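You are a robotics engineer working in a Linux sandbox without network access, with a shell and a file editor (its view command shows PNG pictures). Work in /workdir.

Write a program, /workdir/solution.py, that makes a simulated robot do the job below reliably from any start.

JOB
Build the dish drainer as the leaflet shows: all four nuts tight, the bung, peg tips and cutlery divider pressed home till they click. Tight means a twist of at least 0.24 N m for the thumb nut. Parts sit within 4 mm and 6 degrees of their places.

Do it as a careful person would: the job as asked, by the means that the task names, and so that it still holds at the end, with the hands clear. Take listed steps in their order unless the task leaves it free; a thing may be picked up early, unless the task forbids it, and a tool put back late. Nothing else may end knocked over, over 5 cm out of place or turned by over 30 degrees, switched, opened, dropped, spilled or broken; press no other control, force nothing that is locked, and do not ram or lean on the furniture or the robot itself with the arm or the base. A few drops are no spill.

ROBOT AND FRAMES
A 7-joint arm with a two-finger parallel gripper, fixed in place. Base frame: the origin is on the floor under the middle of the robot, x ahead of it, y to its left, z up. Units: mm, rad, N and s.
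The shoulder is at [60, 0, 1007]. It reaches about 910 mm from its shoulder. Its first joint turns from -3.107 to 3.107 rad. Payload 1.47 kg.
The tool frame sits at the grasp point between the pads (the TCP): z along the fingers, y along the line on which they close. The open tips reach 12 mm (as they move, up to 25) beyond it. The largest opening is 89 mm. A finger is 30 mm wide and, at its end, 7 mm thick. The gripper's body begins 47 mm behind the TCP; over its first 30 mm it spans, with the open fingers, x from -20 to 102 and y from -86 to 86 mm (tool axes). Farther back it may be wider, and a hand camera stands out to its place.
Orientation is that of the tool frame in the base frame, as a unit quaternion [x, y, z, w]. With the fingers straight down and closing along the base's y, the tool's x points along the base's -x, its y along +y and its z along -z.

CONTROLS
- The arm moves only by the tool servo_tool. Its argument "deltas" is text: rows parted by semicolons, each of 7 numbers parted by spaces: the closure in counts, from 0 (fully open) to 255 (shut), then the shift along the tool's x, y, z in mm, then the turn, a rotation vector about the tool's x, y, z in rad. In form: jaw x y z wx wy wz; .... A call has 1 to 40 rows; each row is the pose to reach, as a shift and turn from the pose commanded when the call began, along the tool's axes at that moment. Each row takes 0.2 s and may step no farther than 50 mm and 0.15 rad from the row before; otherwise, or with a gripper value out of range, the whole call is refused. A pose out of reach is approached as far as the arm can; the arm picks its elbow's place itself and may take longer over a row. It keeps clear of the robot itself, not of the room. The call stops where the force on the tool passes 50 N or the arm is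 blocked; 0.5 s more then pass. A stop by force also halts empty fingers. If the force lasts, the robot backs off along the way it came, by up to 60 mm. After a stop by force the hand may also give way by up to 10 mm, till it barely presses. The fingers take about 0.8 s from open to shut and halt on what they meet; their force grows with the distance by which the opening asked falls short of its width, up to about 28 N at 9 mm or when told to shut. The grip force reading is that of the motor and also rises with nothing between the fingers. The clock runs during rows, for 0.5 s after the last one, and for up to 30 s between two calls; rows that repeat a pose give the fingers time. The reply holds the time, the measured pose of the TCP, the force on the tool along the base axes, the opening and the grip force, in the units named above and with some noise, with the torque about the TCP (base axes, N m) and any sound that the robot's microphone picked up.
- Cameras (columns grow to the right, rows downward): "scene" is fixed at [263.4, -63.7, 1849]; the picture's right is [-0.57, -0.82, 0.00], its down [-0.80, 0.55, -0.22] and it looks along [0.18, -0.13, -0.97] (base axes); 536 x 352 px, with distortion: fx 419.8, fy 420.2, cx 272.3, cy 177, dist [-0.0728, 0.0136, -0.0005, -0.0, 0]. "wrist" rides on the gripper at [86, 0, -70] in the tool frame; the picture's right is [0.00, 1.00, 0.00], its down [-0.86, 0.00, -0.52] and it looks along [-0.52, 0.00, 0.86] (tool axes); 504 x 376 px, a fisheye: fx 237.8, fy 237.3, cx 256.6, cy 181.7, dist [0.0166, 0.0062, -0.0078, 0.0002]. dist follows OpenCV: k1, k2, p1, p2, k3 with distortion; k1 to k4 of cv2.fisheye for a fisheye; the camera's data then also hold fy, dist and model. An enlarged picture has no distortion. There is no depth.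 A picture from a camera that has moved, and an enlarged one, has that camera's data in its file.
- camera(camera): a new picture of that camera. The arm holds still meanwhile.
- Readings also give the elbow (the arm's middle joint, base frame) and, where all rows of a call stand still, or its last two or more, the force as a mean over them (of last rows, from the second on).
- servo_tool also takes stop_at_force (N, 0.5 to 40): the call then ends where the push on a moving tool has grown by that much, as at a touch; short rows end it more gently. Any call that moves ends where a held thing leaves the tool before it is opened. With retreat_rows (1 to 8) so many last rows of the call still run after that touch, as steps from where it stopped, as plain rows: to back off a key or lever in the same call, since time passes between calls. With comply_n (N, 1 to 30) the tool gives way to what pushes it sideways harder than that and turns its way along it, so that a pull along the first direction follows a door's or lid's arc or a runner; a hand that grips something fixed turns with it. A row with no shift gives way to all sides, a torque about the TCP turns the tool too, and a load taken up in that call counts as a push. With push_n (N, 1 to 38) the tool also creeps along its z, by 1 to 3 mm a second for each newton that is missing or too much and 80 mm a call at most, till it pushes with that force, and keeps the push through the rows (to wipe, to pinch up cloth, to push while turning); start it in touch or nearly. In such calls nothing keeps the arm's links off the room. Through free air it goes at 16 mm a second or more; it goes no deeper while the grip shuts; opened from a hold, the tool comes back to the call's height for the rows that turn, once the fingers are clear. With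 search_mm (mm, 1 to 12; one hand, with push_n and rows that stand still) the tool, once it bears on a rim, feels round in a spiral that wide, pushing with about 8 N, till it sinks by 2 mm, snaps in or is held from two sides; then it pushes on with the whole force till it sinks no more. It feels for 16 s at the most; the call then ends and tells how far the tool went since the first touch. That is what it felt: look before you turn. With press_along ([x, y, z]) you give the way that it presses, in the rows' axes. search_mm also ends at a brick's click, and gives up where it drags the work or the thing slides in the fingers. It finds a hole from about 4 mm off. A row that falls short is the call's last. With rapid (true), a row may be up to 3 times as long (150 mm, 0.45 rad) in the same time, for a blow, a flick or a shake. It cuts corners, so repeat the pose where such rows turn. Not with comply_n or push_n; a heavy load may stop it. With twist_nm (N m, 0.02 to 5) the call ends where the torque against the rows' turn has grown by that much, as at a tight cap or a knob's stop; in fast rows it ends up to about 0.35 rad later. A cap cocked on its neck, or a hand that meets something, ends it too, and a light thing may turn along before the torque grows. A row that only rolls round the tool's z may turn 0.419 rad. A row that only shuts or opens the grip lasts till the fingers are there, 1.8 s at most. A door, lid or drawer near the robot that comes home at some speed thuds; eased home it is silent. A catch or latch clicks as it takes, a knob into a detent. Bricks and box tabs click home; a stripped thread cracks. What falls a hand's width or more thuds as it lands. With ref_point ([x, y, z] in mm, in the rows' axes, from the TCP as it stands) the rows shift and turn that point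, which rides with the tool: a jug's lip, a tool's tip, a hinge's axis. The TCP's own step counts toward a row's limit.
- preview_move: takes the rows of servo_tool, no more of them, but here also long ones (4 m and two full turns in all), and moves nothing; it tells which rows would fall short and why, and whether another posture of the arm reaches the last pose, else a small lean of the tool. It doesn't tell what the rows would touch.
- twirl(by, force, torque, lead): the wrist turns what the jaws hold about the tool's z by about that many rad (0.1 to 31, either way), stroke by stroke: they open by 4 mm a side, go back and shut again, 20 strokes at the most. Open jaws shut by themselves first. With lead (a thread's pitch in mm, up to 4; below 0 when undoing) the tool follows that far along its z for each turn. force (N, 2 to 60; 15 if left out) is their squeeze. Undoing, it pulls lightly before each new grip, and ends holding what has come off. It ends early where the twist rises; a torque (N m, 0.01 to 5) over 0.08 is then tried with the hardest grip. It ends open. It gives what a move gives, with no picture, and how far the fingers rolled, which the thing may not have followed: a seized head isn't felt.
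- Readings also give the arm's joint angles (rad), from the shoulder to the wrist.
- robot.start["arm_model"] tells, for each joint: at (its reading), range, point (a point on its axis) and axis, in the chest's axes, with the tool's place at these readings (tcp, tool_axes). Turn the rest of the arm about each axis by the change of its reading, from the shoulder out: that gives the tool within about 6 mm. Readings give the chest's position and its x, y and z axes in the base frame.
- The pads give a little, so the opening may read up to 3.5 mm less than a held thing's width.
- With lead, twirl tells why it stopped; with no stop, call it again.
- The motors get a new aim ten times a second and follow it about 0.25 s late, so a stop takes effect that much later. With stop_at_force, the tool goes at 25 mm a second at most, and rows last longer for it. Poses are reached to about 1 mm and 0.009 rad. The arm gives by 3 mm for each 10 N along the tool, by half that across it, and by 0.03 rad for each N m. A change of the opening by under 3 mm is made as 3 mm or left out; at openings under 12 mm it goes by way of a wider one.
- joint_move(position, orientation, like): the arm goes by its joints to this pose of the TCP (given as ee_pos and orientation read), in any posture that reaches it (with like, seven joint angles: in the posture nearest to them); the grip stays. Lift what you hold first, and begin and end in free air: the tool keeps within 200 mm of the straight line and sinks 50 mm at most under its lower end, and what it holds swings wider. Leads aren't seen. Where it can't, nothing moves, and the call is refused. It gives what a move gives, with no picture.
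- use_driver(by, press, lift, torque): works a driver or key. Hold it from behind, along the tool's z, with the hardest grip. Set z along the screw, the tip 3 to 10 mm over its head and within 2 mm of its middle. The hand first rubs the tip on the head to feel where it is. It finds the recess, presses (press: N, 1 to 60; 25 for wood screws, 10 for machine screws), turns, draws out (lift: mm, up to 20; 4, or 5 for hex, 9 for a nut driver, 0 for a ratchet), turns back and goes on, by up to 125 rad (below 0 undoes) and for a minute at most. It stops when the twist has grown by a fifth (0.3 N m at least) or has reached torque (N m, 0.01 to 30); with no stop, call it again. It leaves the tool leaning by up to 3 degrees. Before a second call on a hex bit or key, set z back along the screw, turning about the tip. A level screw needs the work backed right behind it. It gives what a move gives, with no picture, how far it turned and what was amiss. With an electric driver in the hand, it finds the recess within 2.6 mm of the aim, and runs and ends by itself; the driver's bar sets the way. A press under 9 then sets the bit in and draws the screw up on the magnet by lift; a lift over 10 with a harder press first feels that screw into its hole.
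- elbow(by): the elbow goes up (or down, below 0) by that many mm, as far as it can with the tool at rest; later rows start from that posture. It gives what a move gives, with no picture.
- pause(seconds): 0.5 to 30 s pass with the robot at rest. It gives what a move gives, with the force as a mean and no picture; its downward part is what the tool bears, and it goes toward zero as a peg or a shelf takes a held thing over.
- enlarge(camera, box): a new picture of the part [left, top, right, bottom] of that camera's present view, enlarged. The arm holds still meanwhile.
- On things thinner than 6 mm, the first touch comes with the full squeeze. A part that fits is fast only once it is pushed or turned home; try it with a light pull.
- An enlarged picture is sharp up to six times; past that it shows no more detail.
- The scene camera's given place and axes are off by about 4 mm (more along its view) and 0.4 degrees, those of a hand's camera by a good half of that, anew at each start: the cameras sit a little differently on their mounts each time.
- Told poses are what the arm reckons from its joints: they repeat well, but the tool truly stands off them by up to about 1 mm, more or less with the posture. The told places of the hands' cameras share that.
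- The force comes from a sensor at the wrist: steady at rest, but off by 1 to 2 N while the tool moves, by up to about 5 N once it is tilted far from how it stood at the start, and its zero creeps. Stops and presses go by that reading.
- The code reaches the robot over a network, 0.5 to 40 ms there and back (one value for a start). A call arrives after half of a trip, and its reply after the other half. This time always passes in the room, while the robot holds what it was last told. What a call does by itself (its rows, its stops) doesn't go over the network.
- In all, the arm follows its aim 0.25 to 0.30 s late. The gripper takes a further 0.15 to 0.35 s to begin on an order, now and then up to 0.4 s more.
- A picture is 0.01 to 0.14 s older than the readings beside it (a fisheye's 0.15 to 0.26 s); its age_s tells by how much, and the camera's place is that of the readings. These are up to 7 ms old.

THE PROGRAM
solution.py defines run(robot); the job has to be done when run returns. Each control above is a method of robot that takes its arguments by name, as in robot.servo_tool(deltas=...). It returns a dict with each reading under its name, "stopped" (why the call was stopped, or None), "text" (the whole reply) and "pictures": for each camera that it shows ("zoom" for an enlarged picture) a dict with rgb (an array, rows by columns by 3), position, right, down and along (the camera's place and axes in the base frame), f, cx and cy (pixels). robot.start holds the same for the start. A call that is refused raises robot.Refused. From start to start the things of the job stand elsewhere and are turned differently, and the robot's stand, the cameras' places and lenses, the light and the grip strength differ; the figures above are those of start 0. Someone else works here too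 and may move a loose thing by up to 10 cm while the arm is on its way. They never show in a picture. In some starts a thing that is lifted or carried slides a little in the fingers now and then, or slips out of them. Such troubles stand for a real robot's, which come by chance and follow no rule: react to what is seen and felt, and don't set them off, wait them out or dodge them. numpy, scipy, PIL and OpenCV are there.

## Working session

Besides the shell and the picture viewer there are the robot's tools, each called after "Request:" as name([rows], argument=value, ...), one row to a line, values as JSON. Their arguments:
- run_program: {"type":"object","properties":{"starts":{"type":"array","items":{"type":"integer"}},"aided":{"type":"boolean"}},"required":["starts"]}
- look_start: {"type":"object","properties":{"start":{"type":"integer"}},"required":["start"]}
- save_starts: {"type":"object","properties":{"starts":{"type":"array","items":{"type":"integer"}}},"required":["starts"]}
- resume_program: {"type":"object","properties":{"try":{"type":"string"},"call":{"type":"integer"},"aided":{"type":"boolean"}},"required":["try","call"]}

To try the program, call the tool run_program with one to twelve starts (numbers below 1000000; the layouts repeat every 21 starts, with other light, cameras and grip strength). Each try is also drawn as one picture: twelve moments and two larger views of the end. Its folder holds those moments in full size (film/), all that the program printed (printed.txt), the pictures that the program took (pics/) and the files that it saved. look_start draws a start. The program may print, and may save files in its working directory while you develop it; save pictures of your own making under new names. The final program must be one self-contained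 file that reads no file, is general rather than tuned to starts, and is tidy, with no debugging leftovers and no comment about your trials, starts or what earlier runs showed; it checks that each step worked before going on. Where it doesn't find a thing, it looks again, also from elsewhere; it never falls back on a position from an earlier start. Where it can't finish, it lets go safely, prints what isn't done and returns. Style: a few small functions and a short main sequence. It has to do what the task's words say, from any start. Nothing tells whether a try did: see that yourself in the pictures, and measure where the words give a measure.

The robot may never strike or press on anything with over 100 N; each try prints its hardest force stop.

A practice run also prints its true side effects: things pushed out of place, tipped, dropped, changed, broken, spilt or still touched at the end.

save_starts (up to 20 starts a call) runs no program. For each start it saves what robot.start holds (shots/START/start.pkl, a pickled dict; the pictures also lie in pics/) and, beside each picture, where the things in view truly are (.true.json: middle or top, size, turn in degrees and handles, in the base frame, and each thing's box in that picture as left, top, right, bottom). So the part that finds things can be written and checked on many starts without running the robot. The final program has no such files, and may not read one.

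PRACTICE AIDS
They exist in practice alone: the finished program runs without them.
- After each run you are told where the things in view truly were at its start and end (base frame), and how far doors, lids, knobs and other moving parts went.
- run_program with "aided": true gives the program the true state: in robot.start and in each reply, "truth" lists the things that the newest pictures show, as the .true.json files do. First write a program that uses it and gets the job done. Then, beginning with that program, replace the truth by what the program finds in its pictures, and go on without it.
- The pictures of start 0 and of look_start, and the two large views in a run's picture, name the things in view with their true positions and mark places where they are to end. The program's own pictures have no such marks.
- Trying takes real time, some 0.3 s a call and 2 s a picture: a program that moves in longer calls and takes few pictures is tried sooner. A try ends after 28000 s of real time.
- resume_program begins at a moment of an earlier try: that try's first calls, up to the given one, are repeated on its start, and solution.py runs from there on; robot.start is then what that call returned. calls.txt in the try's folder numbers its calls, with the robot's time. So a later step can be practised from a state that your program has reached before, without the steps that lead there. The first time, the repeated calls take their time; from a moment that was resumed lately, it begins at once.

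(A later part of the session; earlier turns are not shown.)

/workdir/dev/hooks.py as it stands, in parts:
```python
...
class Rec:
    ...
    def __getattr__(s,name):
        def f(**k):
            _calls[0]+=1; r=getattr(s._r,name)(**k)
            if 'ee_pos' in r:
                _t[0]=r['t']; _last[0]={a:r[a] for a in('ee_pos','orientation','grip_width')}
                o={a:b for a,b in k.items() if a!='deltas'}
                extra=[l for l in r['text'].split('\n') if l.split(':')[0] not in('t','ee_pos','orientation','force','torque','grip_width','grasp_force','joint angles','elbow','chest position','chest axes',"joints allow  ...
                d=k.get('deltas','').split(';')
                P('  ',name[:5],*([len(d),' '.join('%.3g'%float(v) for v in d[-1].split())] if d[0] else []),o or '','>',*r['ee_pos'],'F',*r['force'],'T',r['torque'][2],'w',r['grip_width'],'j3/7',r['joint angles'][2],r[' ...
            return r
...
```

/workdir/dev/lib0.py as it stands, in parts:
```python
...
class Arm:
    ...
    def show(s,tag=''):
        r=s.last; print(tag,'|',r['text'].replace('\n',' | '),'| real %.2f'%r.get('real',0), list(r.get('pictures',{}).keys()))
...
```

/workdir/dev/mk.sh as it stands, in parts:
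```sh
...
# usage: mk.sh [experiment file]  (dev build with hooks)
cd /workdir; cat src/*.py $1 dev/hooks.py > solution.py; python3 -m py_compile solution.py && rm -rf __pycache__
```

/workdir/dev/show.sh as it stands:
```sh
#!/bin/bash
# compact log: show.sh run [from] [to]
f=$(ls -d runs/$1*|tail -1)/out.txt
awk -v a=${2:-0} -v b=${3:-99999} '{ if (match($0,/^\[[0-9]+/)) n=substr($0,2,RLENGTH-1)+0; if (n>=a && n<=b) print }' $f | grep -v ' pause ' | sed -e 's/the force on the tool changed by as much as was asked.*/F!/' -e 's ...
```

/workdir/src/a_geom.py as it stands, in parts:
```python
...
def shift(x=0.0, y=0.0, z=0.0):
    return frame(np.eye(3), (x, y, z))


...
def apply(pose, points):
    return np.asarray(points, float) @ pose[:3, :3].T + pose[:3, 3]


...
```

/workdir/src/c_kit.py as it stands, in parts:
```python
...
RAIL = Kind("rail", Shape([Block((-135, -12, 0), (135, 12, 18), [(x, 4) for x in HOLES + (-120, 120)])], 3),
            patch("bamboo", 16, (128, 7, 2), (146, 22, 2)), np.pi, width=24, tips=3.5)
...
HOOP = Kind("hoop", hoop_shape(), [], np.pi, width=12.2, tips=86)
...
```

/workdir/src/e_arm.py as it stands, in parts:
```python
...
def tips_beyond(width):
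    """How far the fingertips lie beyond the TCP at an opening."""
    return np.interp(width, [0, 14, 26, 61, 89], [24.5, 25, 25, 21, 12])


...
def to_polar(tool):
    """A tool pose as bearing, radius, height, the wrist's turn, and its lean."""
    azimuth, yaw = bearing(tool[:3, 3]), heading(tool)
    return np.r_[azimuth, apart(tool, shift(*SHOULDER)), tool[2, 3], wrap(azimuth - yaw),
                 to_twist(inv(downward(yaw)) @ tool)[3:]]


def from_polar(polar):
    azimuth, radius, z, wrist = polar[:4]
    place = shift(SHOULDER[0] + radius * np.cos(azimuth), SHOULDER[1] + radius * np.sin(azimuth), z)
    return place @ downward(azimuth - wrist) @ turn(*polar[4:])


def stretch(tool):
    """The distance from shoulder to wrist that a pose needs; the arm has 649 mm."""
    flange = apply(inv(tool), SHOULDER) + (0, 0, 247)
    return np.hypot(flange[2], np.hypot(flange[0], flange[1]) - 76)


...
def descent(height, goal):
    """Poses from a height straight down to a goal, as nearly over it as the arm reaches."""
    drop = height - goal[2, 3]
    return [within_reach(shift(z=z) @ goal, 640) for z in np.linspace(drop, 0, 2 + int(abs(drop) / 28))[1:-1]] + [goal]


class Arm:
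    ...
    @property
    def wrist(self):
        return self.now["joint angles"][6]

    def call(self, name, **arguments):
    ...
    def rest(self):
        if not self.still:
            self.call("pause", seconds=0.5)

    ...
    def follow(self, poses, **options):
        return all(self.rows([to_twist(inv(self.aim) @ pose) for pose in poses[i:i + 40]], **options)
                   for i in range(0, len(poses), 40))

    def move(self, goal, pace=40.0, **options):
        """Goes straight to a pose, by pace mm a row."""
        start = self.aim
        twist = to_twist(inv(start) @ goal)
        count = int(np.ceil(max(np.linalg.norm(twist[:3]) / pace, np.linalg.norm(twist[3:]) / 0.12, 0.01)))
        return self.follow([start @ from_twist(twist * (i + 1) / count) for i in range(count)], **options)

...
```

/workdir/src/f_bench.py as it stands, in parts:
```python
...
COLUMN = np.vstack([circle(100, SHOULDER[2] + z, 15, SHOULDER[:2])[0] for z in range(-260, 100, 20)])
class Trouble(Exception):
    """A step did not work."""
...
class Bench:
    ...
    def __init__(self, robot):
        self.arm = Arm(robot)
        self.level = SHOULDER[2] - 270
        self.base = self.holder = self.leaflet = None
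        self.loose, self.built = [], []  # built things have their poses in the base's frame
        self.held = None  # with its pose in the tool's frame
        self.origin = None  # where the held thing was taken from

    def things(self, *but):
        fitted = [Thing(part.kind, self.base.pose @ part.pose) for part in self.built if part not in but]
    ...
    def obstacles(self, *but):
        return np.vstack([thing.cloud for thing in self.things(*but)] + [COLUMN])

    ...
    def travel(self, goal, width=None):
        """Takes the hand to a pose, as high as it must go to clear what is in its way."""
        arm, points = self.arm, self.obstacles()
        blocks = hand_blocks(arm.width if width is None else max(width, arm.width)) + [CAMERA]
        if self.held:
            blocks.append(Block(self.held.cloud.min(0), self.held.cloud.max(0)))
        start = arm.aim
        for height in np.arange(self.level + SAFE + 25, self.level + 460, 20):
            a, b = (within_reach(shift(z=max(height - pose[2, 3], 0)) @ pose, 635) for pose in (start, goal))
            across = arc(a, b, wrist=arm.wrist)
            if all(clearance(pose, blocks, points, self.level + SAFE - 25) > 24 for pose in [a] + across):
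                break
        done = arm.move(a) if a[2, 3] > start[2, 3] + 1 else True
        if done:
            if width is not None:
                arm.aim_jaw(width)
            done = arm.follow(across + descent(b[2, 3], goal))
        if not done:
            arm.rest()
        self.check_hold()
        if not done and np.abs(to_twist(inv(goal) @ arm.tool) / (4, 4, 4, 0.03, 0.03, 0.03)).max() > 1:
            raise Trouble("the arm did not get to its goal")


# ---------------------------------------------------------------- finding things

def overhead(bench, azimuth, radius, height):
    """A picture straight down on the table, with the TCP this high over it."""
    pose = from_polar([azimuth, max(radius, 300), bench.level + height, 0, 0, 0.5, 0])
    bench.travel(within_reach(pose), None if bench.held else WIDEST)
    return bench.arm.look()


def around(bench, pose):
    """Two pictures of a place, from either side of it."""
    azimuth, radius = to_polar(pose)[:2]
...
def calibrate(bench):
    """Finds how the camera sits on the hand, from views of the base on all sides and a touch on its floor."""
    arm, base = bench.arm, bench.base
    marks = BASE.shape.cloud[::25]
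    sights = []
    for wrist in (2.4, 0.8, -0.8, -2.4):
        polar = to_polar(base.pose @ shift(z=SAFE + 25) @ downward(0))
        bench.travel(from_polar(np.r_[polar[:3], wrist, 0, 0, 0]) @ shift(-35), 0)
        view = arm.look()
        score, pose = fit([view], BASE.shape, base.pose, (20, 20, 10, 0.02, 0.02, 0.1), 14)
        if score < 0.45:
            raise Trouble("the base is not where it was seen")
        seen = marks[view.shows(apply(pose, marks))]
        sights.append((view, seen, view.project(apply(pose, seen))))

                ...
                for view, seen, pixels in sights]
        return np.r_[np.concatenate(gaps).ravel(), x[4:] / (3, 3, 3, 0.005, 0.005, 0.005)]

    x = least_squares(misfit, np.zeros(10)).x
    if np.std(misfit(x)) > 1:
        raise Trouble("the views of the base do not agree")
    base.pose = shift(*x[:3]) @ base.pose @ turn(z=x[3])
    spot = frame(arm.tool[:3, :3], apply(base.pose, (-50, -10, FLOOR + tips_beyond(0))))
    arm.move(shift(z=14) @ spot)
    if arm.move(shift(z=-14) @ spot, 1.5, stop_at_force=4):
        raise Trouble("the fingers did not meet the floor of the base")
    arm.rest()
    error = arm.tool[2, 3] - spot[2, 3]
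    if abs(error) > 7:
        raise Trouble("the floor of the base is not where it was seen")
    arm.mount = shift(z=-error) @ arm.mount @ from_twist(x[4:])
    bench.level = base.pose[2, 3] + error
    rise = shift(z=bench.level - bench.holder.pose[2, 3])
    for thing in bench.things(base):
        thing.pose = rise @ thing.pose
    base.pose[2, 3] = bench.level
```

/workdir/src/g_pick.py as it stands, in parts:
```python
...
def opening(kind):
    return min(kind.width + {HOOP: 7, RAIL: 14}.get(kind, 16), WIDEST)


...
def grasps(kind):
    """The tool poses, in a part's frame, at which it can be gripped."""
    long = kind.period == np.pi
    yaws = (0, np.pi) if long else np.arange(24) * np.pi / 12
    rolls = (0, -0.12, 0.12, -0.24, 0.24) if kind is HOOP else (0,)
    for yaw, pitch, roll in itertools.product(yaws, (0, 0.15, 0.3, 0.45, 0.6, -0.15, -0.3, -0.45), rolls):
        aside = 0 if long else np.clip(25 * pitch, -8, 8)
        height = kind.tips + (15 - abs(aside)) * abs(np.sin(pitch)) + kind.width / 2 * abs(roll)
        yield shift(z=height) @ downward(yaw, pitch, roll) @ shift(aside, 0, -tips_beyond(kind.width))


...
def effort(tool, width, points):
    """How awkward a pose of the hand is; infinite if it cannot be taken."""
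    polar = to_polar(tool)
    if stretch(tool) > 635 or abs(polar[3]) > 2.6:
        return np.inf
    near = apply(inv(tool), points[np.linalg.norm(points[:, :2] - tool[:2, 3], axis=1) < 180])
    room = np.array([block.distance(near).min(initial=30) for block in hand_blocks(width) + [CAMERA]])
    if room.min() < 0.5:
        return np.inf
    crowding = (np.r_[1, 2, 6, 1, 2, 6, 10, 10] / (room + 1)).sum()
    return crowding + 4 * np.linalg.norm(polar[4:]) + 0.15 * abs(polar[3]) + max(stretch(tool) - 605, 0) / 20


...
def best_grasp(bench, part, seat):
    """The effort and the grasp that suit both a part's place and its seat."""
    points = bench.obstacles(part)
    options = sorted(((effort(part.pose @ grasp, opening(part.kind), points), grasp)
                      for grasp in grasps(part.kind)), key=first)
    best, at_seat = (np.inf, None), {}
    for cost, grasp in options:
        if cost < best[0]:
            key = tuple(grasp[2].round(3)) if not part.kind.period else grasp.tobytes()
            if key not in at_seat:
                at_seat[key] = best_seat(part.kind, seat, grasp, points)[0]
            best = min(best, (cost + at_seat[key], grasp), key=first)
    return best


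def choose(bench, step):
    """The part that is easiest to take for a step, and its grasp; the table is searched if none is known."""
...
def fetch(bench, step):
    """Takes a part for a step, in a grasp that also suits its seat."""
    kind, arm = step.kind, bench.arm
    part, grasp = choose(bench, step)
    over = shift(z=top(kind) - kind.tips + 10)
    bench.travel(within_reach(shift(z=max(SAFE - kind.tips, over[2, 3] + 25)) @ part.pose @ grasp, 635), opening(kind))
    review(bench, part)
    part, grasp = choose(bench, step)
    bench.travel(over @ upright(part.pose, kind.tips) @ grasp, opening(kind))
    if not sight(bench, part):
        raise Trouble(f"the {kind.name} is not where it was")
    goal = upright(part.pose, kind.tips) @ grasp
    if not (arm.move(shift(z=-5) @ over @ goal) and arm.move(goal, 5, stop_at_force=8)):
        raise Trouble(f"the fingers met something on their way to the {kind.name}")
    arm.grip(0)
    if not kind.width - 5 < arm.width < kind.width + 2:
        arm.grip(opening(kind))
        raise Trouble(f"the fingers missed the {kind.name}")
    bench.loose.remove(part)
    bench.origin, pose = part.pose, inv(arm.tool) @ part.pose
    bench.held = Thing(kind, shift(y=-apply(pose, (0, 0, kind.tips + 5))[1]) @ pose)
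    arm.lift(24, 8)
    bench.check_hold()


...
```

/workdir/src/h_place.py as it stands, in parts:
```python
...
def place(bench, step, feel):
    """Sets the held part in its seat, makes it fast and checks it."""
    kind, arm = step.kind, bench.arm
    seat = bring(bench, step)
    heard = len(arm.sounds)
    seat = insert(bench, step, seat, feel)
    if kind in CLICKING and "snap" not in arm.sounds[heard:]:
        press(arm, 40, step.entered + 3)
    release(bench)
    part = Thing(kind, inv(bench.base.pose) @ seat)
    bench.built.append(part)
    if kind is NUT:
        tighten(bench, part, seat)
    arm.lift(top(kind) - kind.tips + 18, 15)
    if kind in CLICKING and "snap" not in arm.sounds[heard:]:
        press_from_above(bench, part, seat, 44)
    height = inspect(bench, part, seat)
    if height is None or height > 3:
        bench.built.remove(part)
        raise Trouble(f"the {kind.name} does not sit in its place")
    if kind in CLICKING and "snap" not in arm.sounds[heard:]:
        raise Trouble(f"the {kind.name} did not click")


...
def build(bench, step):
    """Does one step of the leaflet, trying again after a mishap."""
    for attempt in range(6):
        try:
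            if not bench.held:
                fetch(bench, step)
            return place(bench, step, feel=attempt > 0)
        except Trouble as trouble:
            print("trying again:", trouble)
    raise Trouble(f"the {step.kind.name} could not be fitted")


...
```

```bash
cd /workdir; W=230 dev/show.sh 018_start0 180 214 | cut -c1-215; W=230 dev/show.sh 018_start0 264 282 | grep -E 'fit|stop_at|search|insert|chose'
```

```text
[180 265]    servo 2 149 -0.201 0.116 -59.3 0 0 0  > 545.0 -66.5 889.7 F 0.2 -0.6 -0.1 T 0.01 w 36.3
[181 269]    servo 20 135 -62.8 -234 -0.244 0.0049 -0.0005 2.29  > 328.8 -174.5 889.7 F 0.3 -0.2 -0.1 T 0.01 w 41.6
[183 270]    stock gone [] lack [] [38] 0.4s
[183 270]    chose nut [ 328. -173.  740.] polar [319.56  -0.05   0.    -0.  ] 1.5s
[184 274]    servo 5 135 -0.469 -0.0579 98.8 -0.0003 -0.0012 0.0024  > 328.0 -174.0 790.6 F 0.2 0.4 -0.2 T 0.01 w 41.6
[186 275]    fit sight NUT [39] 0.79 at [ 328.07 -173.61  739.8 ] d [-0.33 -0.18  0.  ] [-0. -0. -0.] 0.1s
[187 276]    servo 1 135 -0.214 0.17 5 -0.0006 0.0002 -0.0007  > 328.4 -173.9 786.5 F 0.2 -0.1 0.0 T 0.01 w 41.6
[188 277]    servo 4 135 -0 -0 17.6 0 0 0 {'stop_at_force': 8} > 328.1 -174.1 768.5 F 0.2 -0.1 -0.3 T 0.01 w 41.6
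[189 279]    servo 1 255 0 0 0 0 0 0  > 328.1 -174.2 768.6 F 0.1 -0.4 -0.3 T 0.01 w 25.1
[190 280]    servo 3 255 0 0 -24 0 0 0  > 328.2 -173.8 792.1 F 0.3 -0.2 -1.0 T 0.0 w 25.1
[191 282]    servo 3 255 -0 0 -118 0 0 -0  > 329.0 -173.5 909.8 F 0.3 -0.4 -0.7 T 0.0 w 25.1
[192 284]    servo 9 255 268 -2.89 74.1 0.0013 -0.0025 -0.0653  > 562.8 -304.8 835.6 F -0.2 0.2 -0.7 T 0.01 w 25.1
[194 285]    fit sight_fixture BASE [40] 0.71 at [ 540.96 -186.54  739.89] d [-0.65 -0.33  0.09] [-0.09  0.06  0.18] 0.3s
[195 286]    servo 1 255 -0.239 0.523 7.07 0.0007 0.0004 -0.0037  > 562.0 -305.6 828.5 F 0.2 -0.1 -0.2 T 0.01 w 25.1
[197 288]    fit sight_held NUT [41] 0.71 at [ 561.55 -305.26  799.71] d [-0.1   0.18  0.21] [-0.13 -0.05 -0.01] 0.1s
[197 288]    fit sight_held NUT [42] 0.71 at [ 561.74 -305.38  799.89] d [0.09 0.06 0.39] [-0.28 -0.18 -0.01] 0.3s
[198 288]    fit sight_seat ? [43] 0.91 at [ 561.7  -304.99  770.8 ] d [ 0.3  0.4 -0. ] [0. 0. 0.] 0.1s
[199 289]    servo 1 255 0.269 -0.272 14.1 0.0029 -0.0016 0.0015  > 562.8 -306.0 814.5 F 0.1 -0.3 -0.8 T 0.01 w 25.1
[200 290]    servo 12 255 0.101 0.0685 23 0 -0 0 {'stop_at_force': 6} > 562.7 -305.5 806.5 F -3.9 0.2 -0.4 T 0.01 w 25.1 stopped in row 6: F!
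[201 292]    servo 2 255 -0.0186 -0.0812 -13.9 0 0 0  > 562.6 -305.2 822.1 F 0.3 0.0 -0.6 T 0.0 w 25.1
[201 292] PRINT trying again: the nut did not go in
[202 293]    servo 3 255 -0.12 -0.523 -89.4 0 0 0  > 562.3 -305.4 911.2 F 0.1 0.0 -0.9 T 0.0 w 25.1
[203 294]    servo 4 255 -0.573 1.09 74.3 -0.0029 -0.003 0.0034  > 562.1 -304.9 837.3 F 0.0 0.0 -0.6 T 0.02 w 25.1
[205 295]    fit sight_fixture BASE [44] 0.71 at [ 540.93 -186.33  739.98] d [-0.03  0.21  0.18] [-0.09  0.06 -0.1 ] 0.2s
[206 296]    servo 1 255 -0.15 0.173 7.52 0.0012 -0.0001 0.0002  > 561.8 -305.3 829.1 F 0.1 -0.2 -0.7 T 0.0 w 25.1
[208 297]    fit sight_held NUT [45] 0.70 at [ 561.24 -305.08  800.59] d [-0.23 -0.08 -0.02] [0.06 0.28 0.01] 0.1s
[208 297]    fit sight_held NUT [46] 0.73 at [ 560.3  -304.52  799.75] d [-1.17  0.47 -0.87] [0.56 0.8  0.01] 0.3s
[209 297]    fit sight_seat ? [47] 0.91 at [ 561.41 -305.26  770.8 ] d [ 0.24 -0.05 -0.  ] [0. 0. 0.] 0.1s
[210 298]    servo 1 255 0.281 -0.0445 14.2 0.0026 0.0046 -0.0007  > 561.6 -305.2 815.6 F 0.3 -0.2 -0.4 T 0.0 w 25.1
[211 301]    servo 12 255 -0.0086 0.102 23 -0 -0 0 {'stop_at_force': 6} > 561.4 -305.5 803.1 F 0.3 -0.2 0.3 T -0.01 w 25.1 stopped in row 10: F!
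[211 301]    inserted nut [-0.5   0.21  3.69] [ 0.23  0.01 -0.17]
[212 302]    servo 1 149 0 0 0 0 0 0  > 561.4 -305.5 803.1 F 0.3 -0.1 0.0 T 0.0 w 36.3
[213 303]    servo 1 149 -0.0952 -0.224 -0.198 -0.0078 0.0018 -0  > 561.4 -305.5 803.1 F 0.1 0.0 -0.1 T 0.0 w 36.3
[214 305]    servo 6 149 0 0 -0 0 0 -2.4  > 561.5 -305.2 803.0 F 0.1 0.1 -0.3 T 0.01 w 36.3
[266 379]    fit sight_fixture BASE [51] 0.89 at [ 540.93 -186.46  739.95] d [ 0.01 -0.13  0.15] [ 0.04 -0.06 -0.24] 0.1s
[269 381]    fit sight_held NUT [52] 0.67 at [455.64 -71.31 800.45] d [-0.01  0.08 -0.15] [-0.05 -0.04  0.01] 0.1s
[269 381]    fit sight_held NUT [53] 0.68 at [455.45 -71.25 800.27] d [-0.2   0.15 -0.33] [ 0.06 -0.09  0.01] 0.2s
[270 381]    fit sight_seat ? [54] 0.85 at [455.51 -72.02 770.8 ] d [ 0.19 -0.25  0.  ] [ 0.  0. -0.] 0.1s
[272 384]    servo 12 255 0.0483 0.0357 23 -0 0 0 {'stop_at_force': 6} > 455.5 -71.9 807.9 F 0.1 0.1 -1.0 T 0.02 w 26.1 stopped in row 6: F!
[277 389]    fit sight_fixture BASE [55] 0.87 at [ 541.08 -186.47  739.9 ] d [ 0.15 -0.02  0.1 ] [ 0.05 -0.04 -0.  ] 0.1s
[280 391]    fit sight_held NUT [56] 0.62 at [455.14 -72.03 800.36] d [-0.03  0.02  0.  ] [ 0.21 -0.05 -0.  ] 0.1s
[280 391]    fit sight_held NUT [57] 0.62 at [455.16 -72.03 800.37] d [-0.01  0.02  0.02] [ 0.15 -0.09  0.  ] 0.3s
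[281 391]    fit sight_seat ? [58] 0.87 at [455.25 -72.05 770.8 ] d [-0.22 -0.27  0.  ] [ 0.  0. -0.] 0.1s
```

```bash
cd /workdir; python3 - <<'E'
import re
def sub(f,a,b):
    s=open(f).read(); assert s.count(a)==1,(f,a,s.count(a)); open(f,'w').write(s.replace(a,b))
f='src/f_bench.py'
sub(f,'''    arm.move(shift(z=14) @ spot)
    if arm.move(shift(z=-14) @ spot, 1.5, stop_at_force=4):''','''    arm.move(shift(z=22) @ spot)
    if arm.move(shift(z=-22) @ spot, 1.5, stop_at_force=4):''')
sub(f,'abs(error) > 7','abs(error) > 17')
sub(f,'''        self.origin = None  # where the held thing was taken from
''','''        self.origin = None  # where the held thing was taken from
        self.bumps = []  # points at which the fingers met something unseen
''')
sub(f,"+ [COLUMN])","+ [COLUMN] + self.bumps)")
sub(f,'''            done = arm.follow(across + descent(b[2, 3], goal))
        if not done:
            arm.rest()
''','''            done = arm.follow(across + descent(b[2, 3], goal))
        if not done:
            arm.rest()
''')
sub(f,'''            raise Trouble("the arm did not get to its goal")

''','''            raise Trouble("the arm did not get to its goal")
        if 0.6 < abs(arm.joints[2]) < 1.5:
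            arm.call("elbow", by=200)

    def unwind(self):
        """Brings the upper arm back in line with the hand, high over the table, if it has drifted round."""
        arm = self.arm
        if abs(arm.joints[2]) > 0.8:
            azimuth, wrist = to_polar(arm.aim)[[0, 3]]
            self.travel(from_polar([azimuth, 460, self.level + 310, np.clip(wrist, -2, 2), 0, 0, 0]))
            arm.call("joint_move", position=arm.now["ee_pos"], orientation=arm.now["orientation"],
                     like=[azimuth, -0.07, 0, 1.88, 0, 1.33, float(np.clip(wrist, -2, 2))])

''')
sub(f,'''    sights = []
''','''    sights = []
    bench.unwind()
''')
f='src/e_arm.py'
sub(f,'''    def wrist(self):
        return self.now["joint angles"][6]''','''    def joints(self):
        return self.now["joint angles"]''')
sub('src/f_bench.py','wrist=arm.wrist','wrist=arm.joints[6]')
f='src/g_pick.py'
sub(f,"{HOOP: 7, RAIL: 14}","{HOOP: 7, RAIL: 8}")
sub(f,'''    for yaw, pitch, roll in itertools.product(yaws, (0, 0.15, 0.3, 0.45, 0.6, -0.15, -0.3, -0.45), rolls):
        aside = 0 if long else np.clip(25 * pitch, -8, 8)
        height = kind.tips + (15 - abs(aside)) * abs(np.sin(pitch)) + kind.width / 2 * abs(roll)
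        yield shift(z=height) @''','''    spots = (0, -40, 40) if kind is RAIL else (0,)
    pitches = (0, 0.15, 0.3, 0.45, 0.6, -0.15, -0.3, -0.45)
    for spot, yaw, pitch, roll in itertools.product(spots, yaws, pitches, rolls):
        aside = 0 if long else np.clip(25 * pitch, -8, 8)
        height = kind.tips + (15 - abs(aside)) * abs(np.sin(pitch)) + kind.width / 2 * abs(roll)
        yield shift(spot, 0, height) @''')
sub(f,"if stretch(tool) > 635 or","if not 152 < stretch(tool) < 635 or")
sub(f,"max(stretch(tool) - 605, 0) / 20","max(stretch(tool) - 605, 175 - stretch(tool), 0) / 20")
sub(f,"opening(part.kind), points), grasp)","opening(part.kind), points) + abs(grasp[0, 3]) / 40 * (part.kind is RAIL), grasp)")
sub(f,'''        raise Trouble(f"the fingers met something''','''        bench.bumps.append(apply(arm.tool, [(0, side * (arm.width / 2 + 6), tips_beyond(arm.width)) for side in (1, -1)]))
        raise Trouble(f"the fingers met something''')
sub(f,'''    kind, arm = step.kind, bench.arm
    part, grasp = choose(bench, step)
''','''    kind, arm = step.kind, bench.arm
    bench.unwind()
    part, grasp = choose(bench, step)
''')
sub('src/h_place.py','''    for attempt in range(6):
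''','''    bench.bumps = []
    for attempt in range(6):
''')
sub('dev/hooks.py',"'j3/7',r['joint angles'][2],r['joint angles'][6]","'J'+','.join('%.1f'%a for a in r['joint angles'])")
sub('dev/show.sh',"s/ j3\\/7 [-0-9.]* [-0-9.]*//","s/ J[-0-9.,]*//")
E
dev/mk.sh
```

```text
(no output)
```

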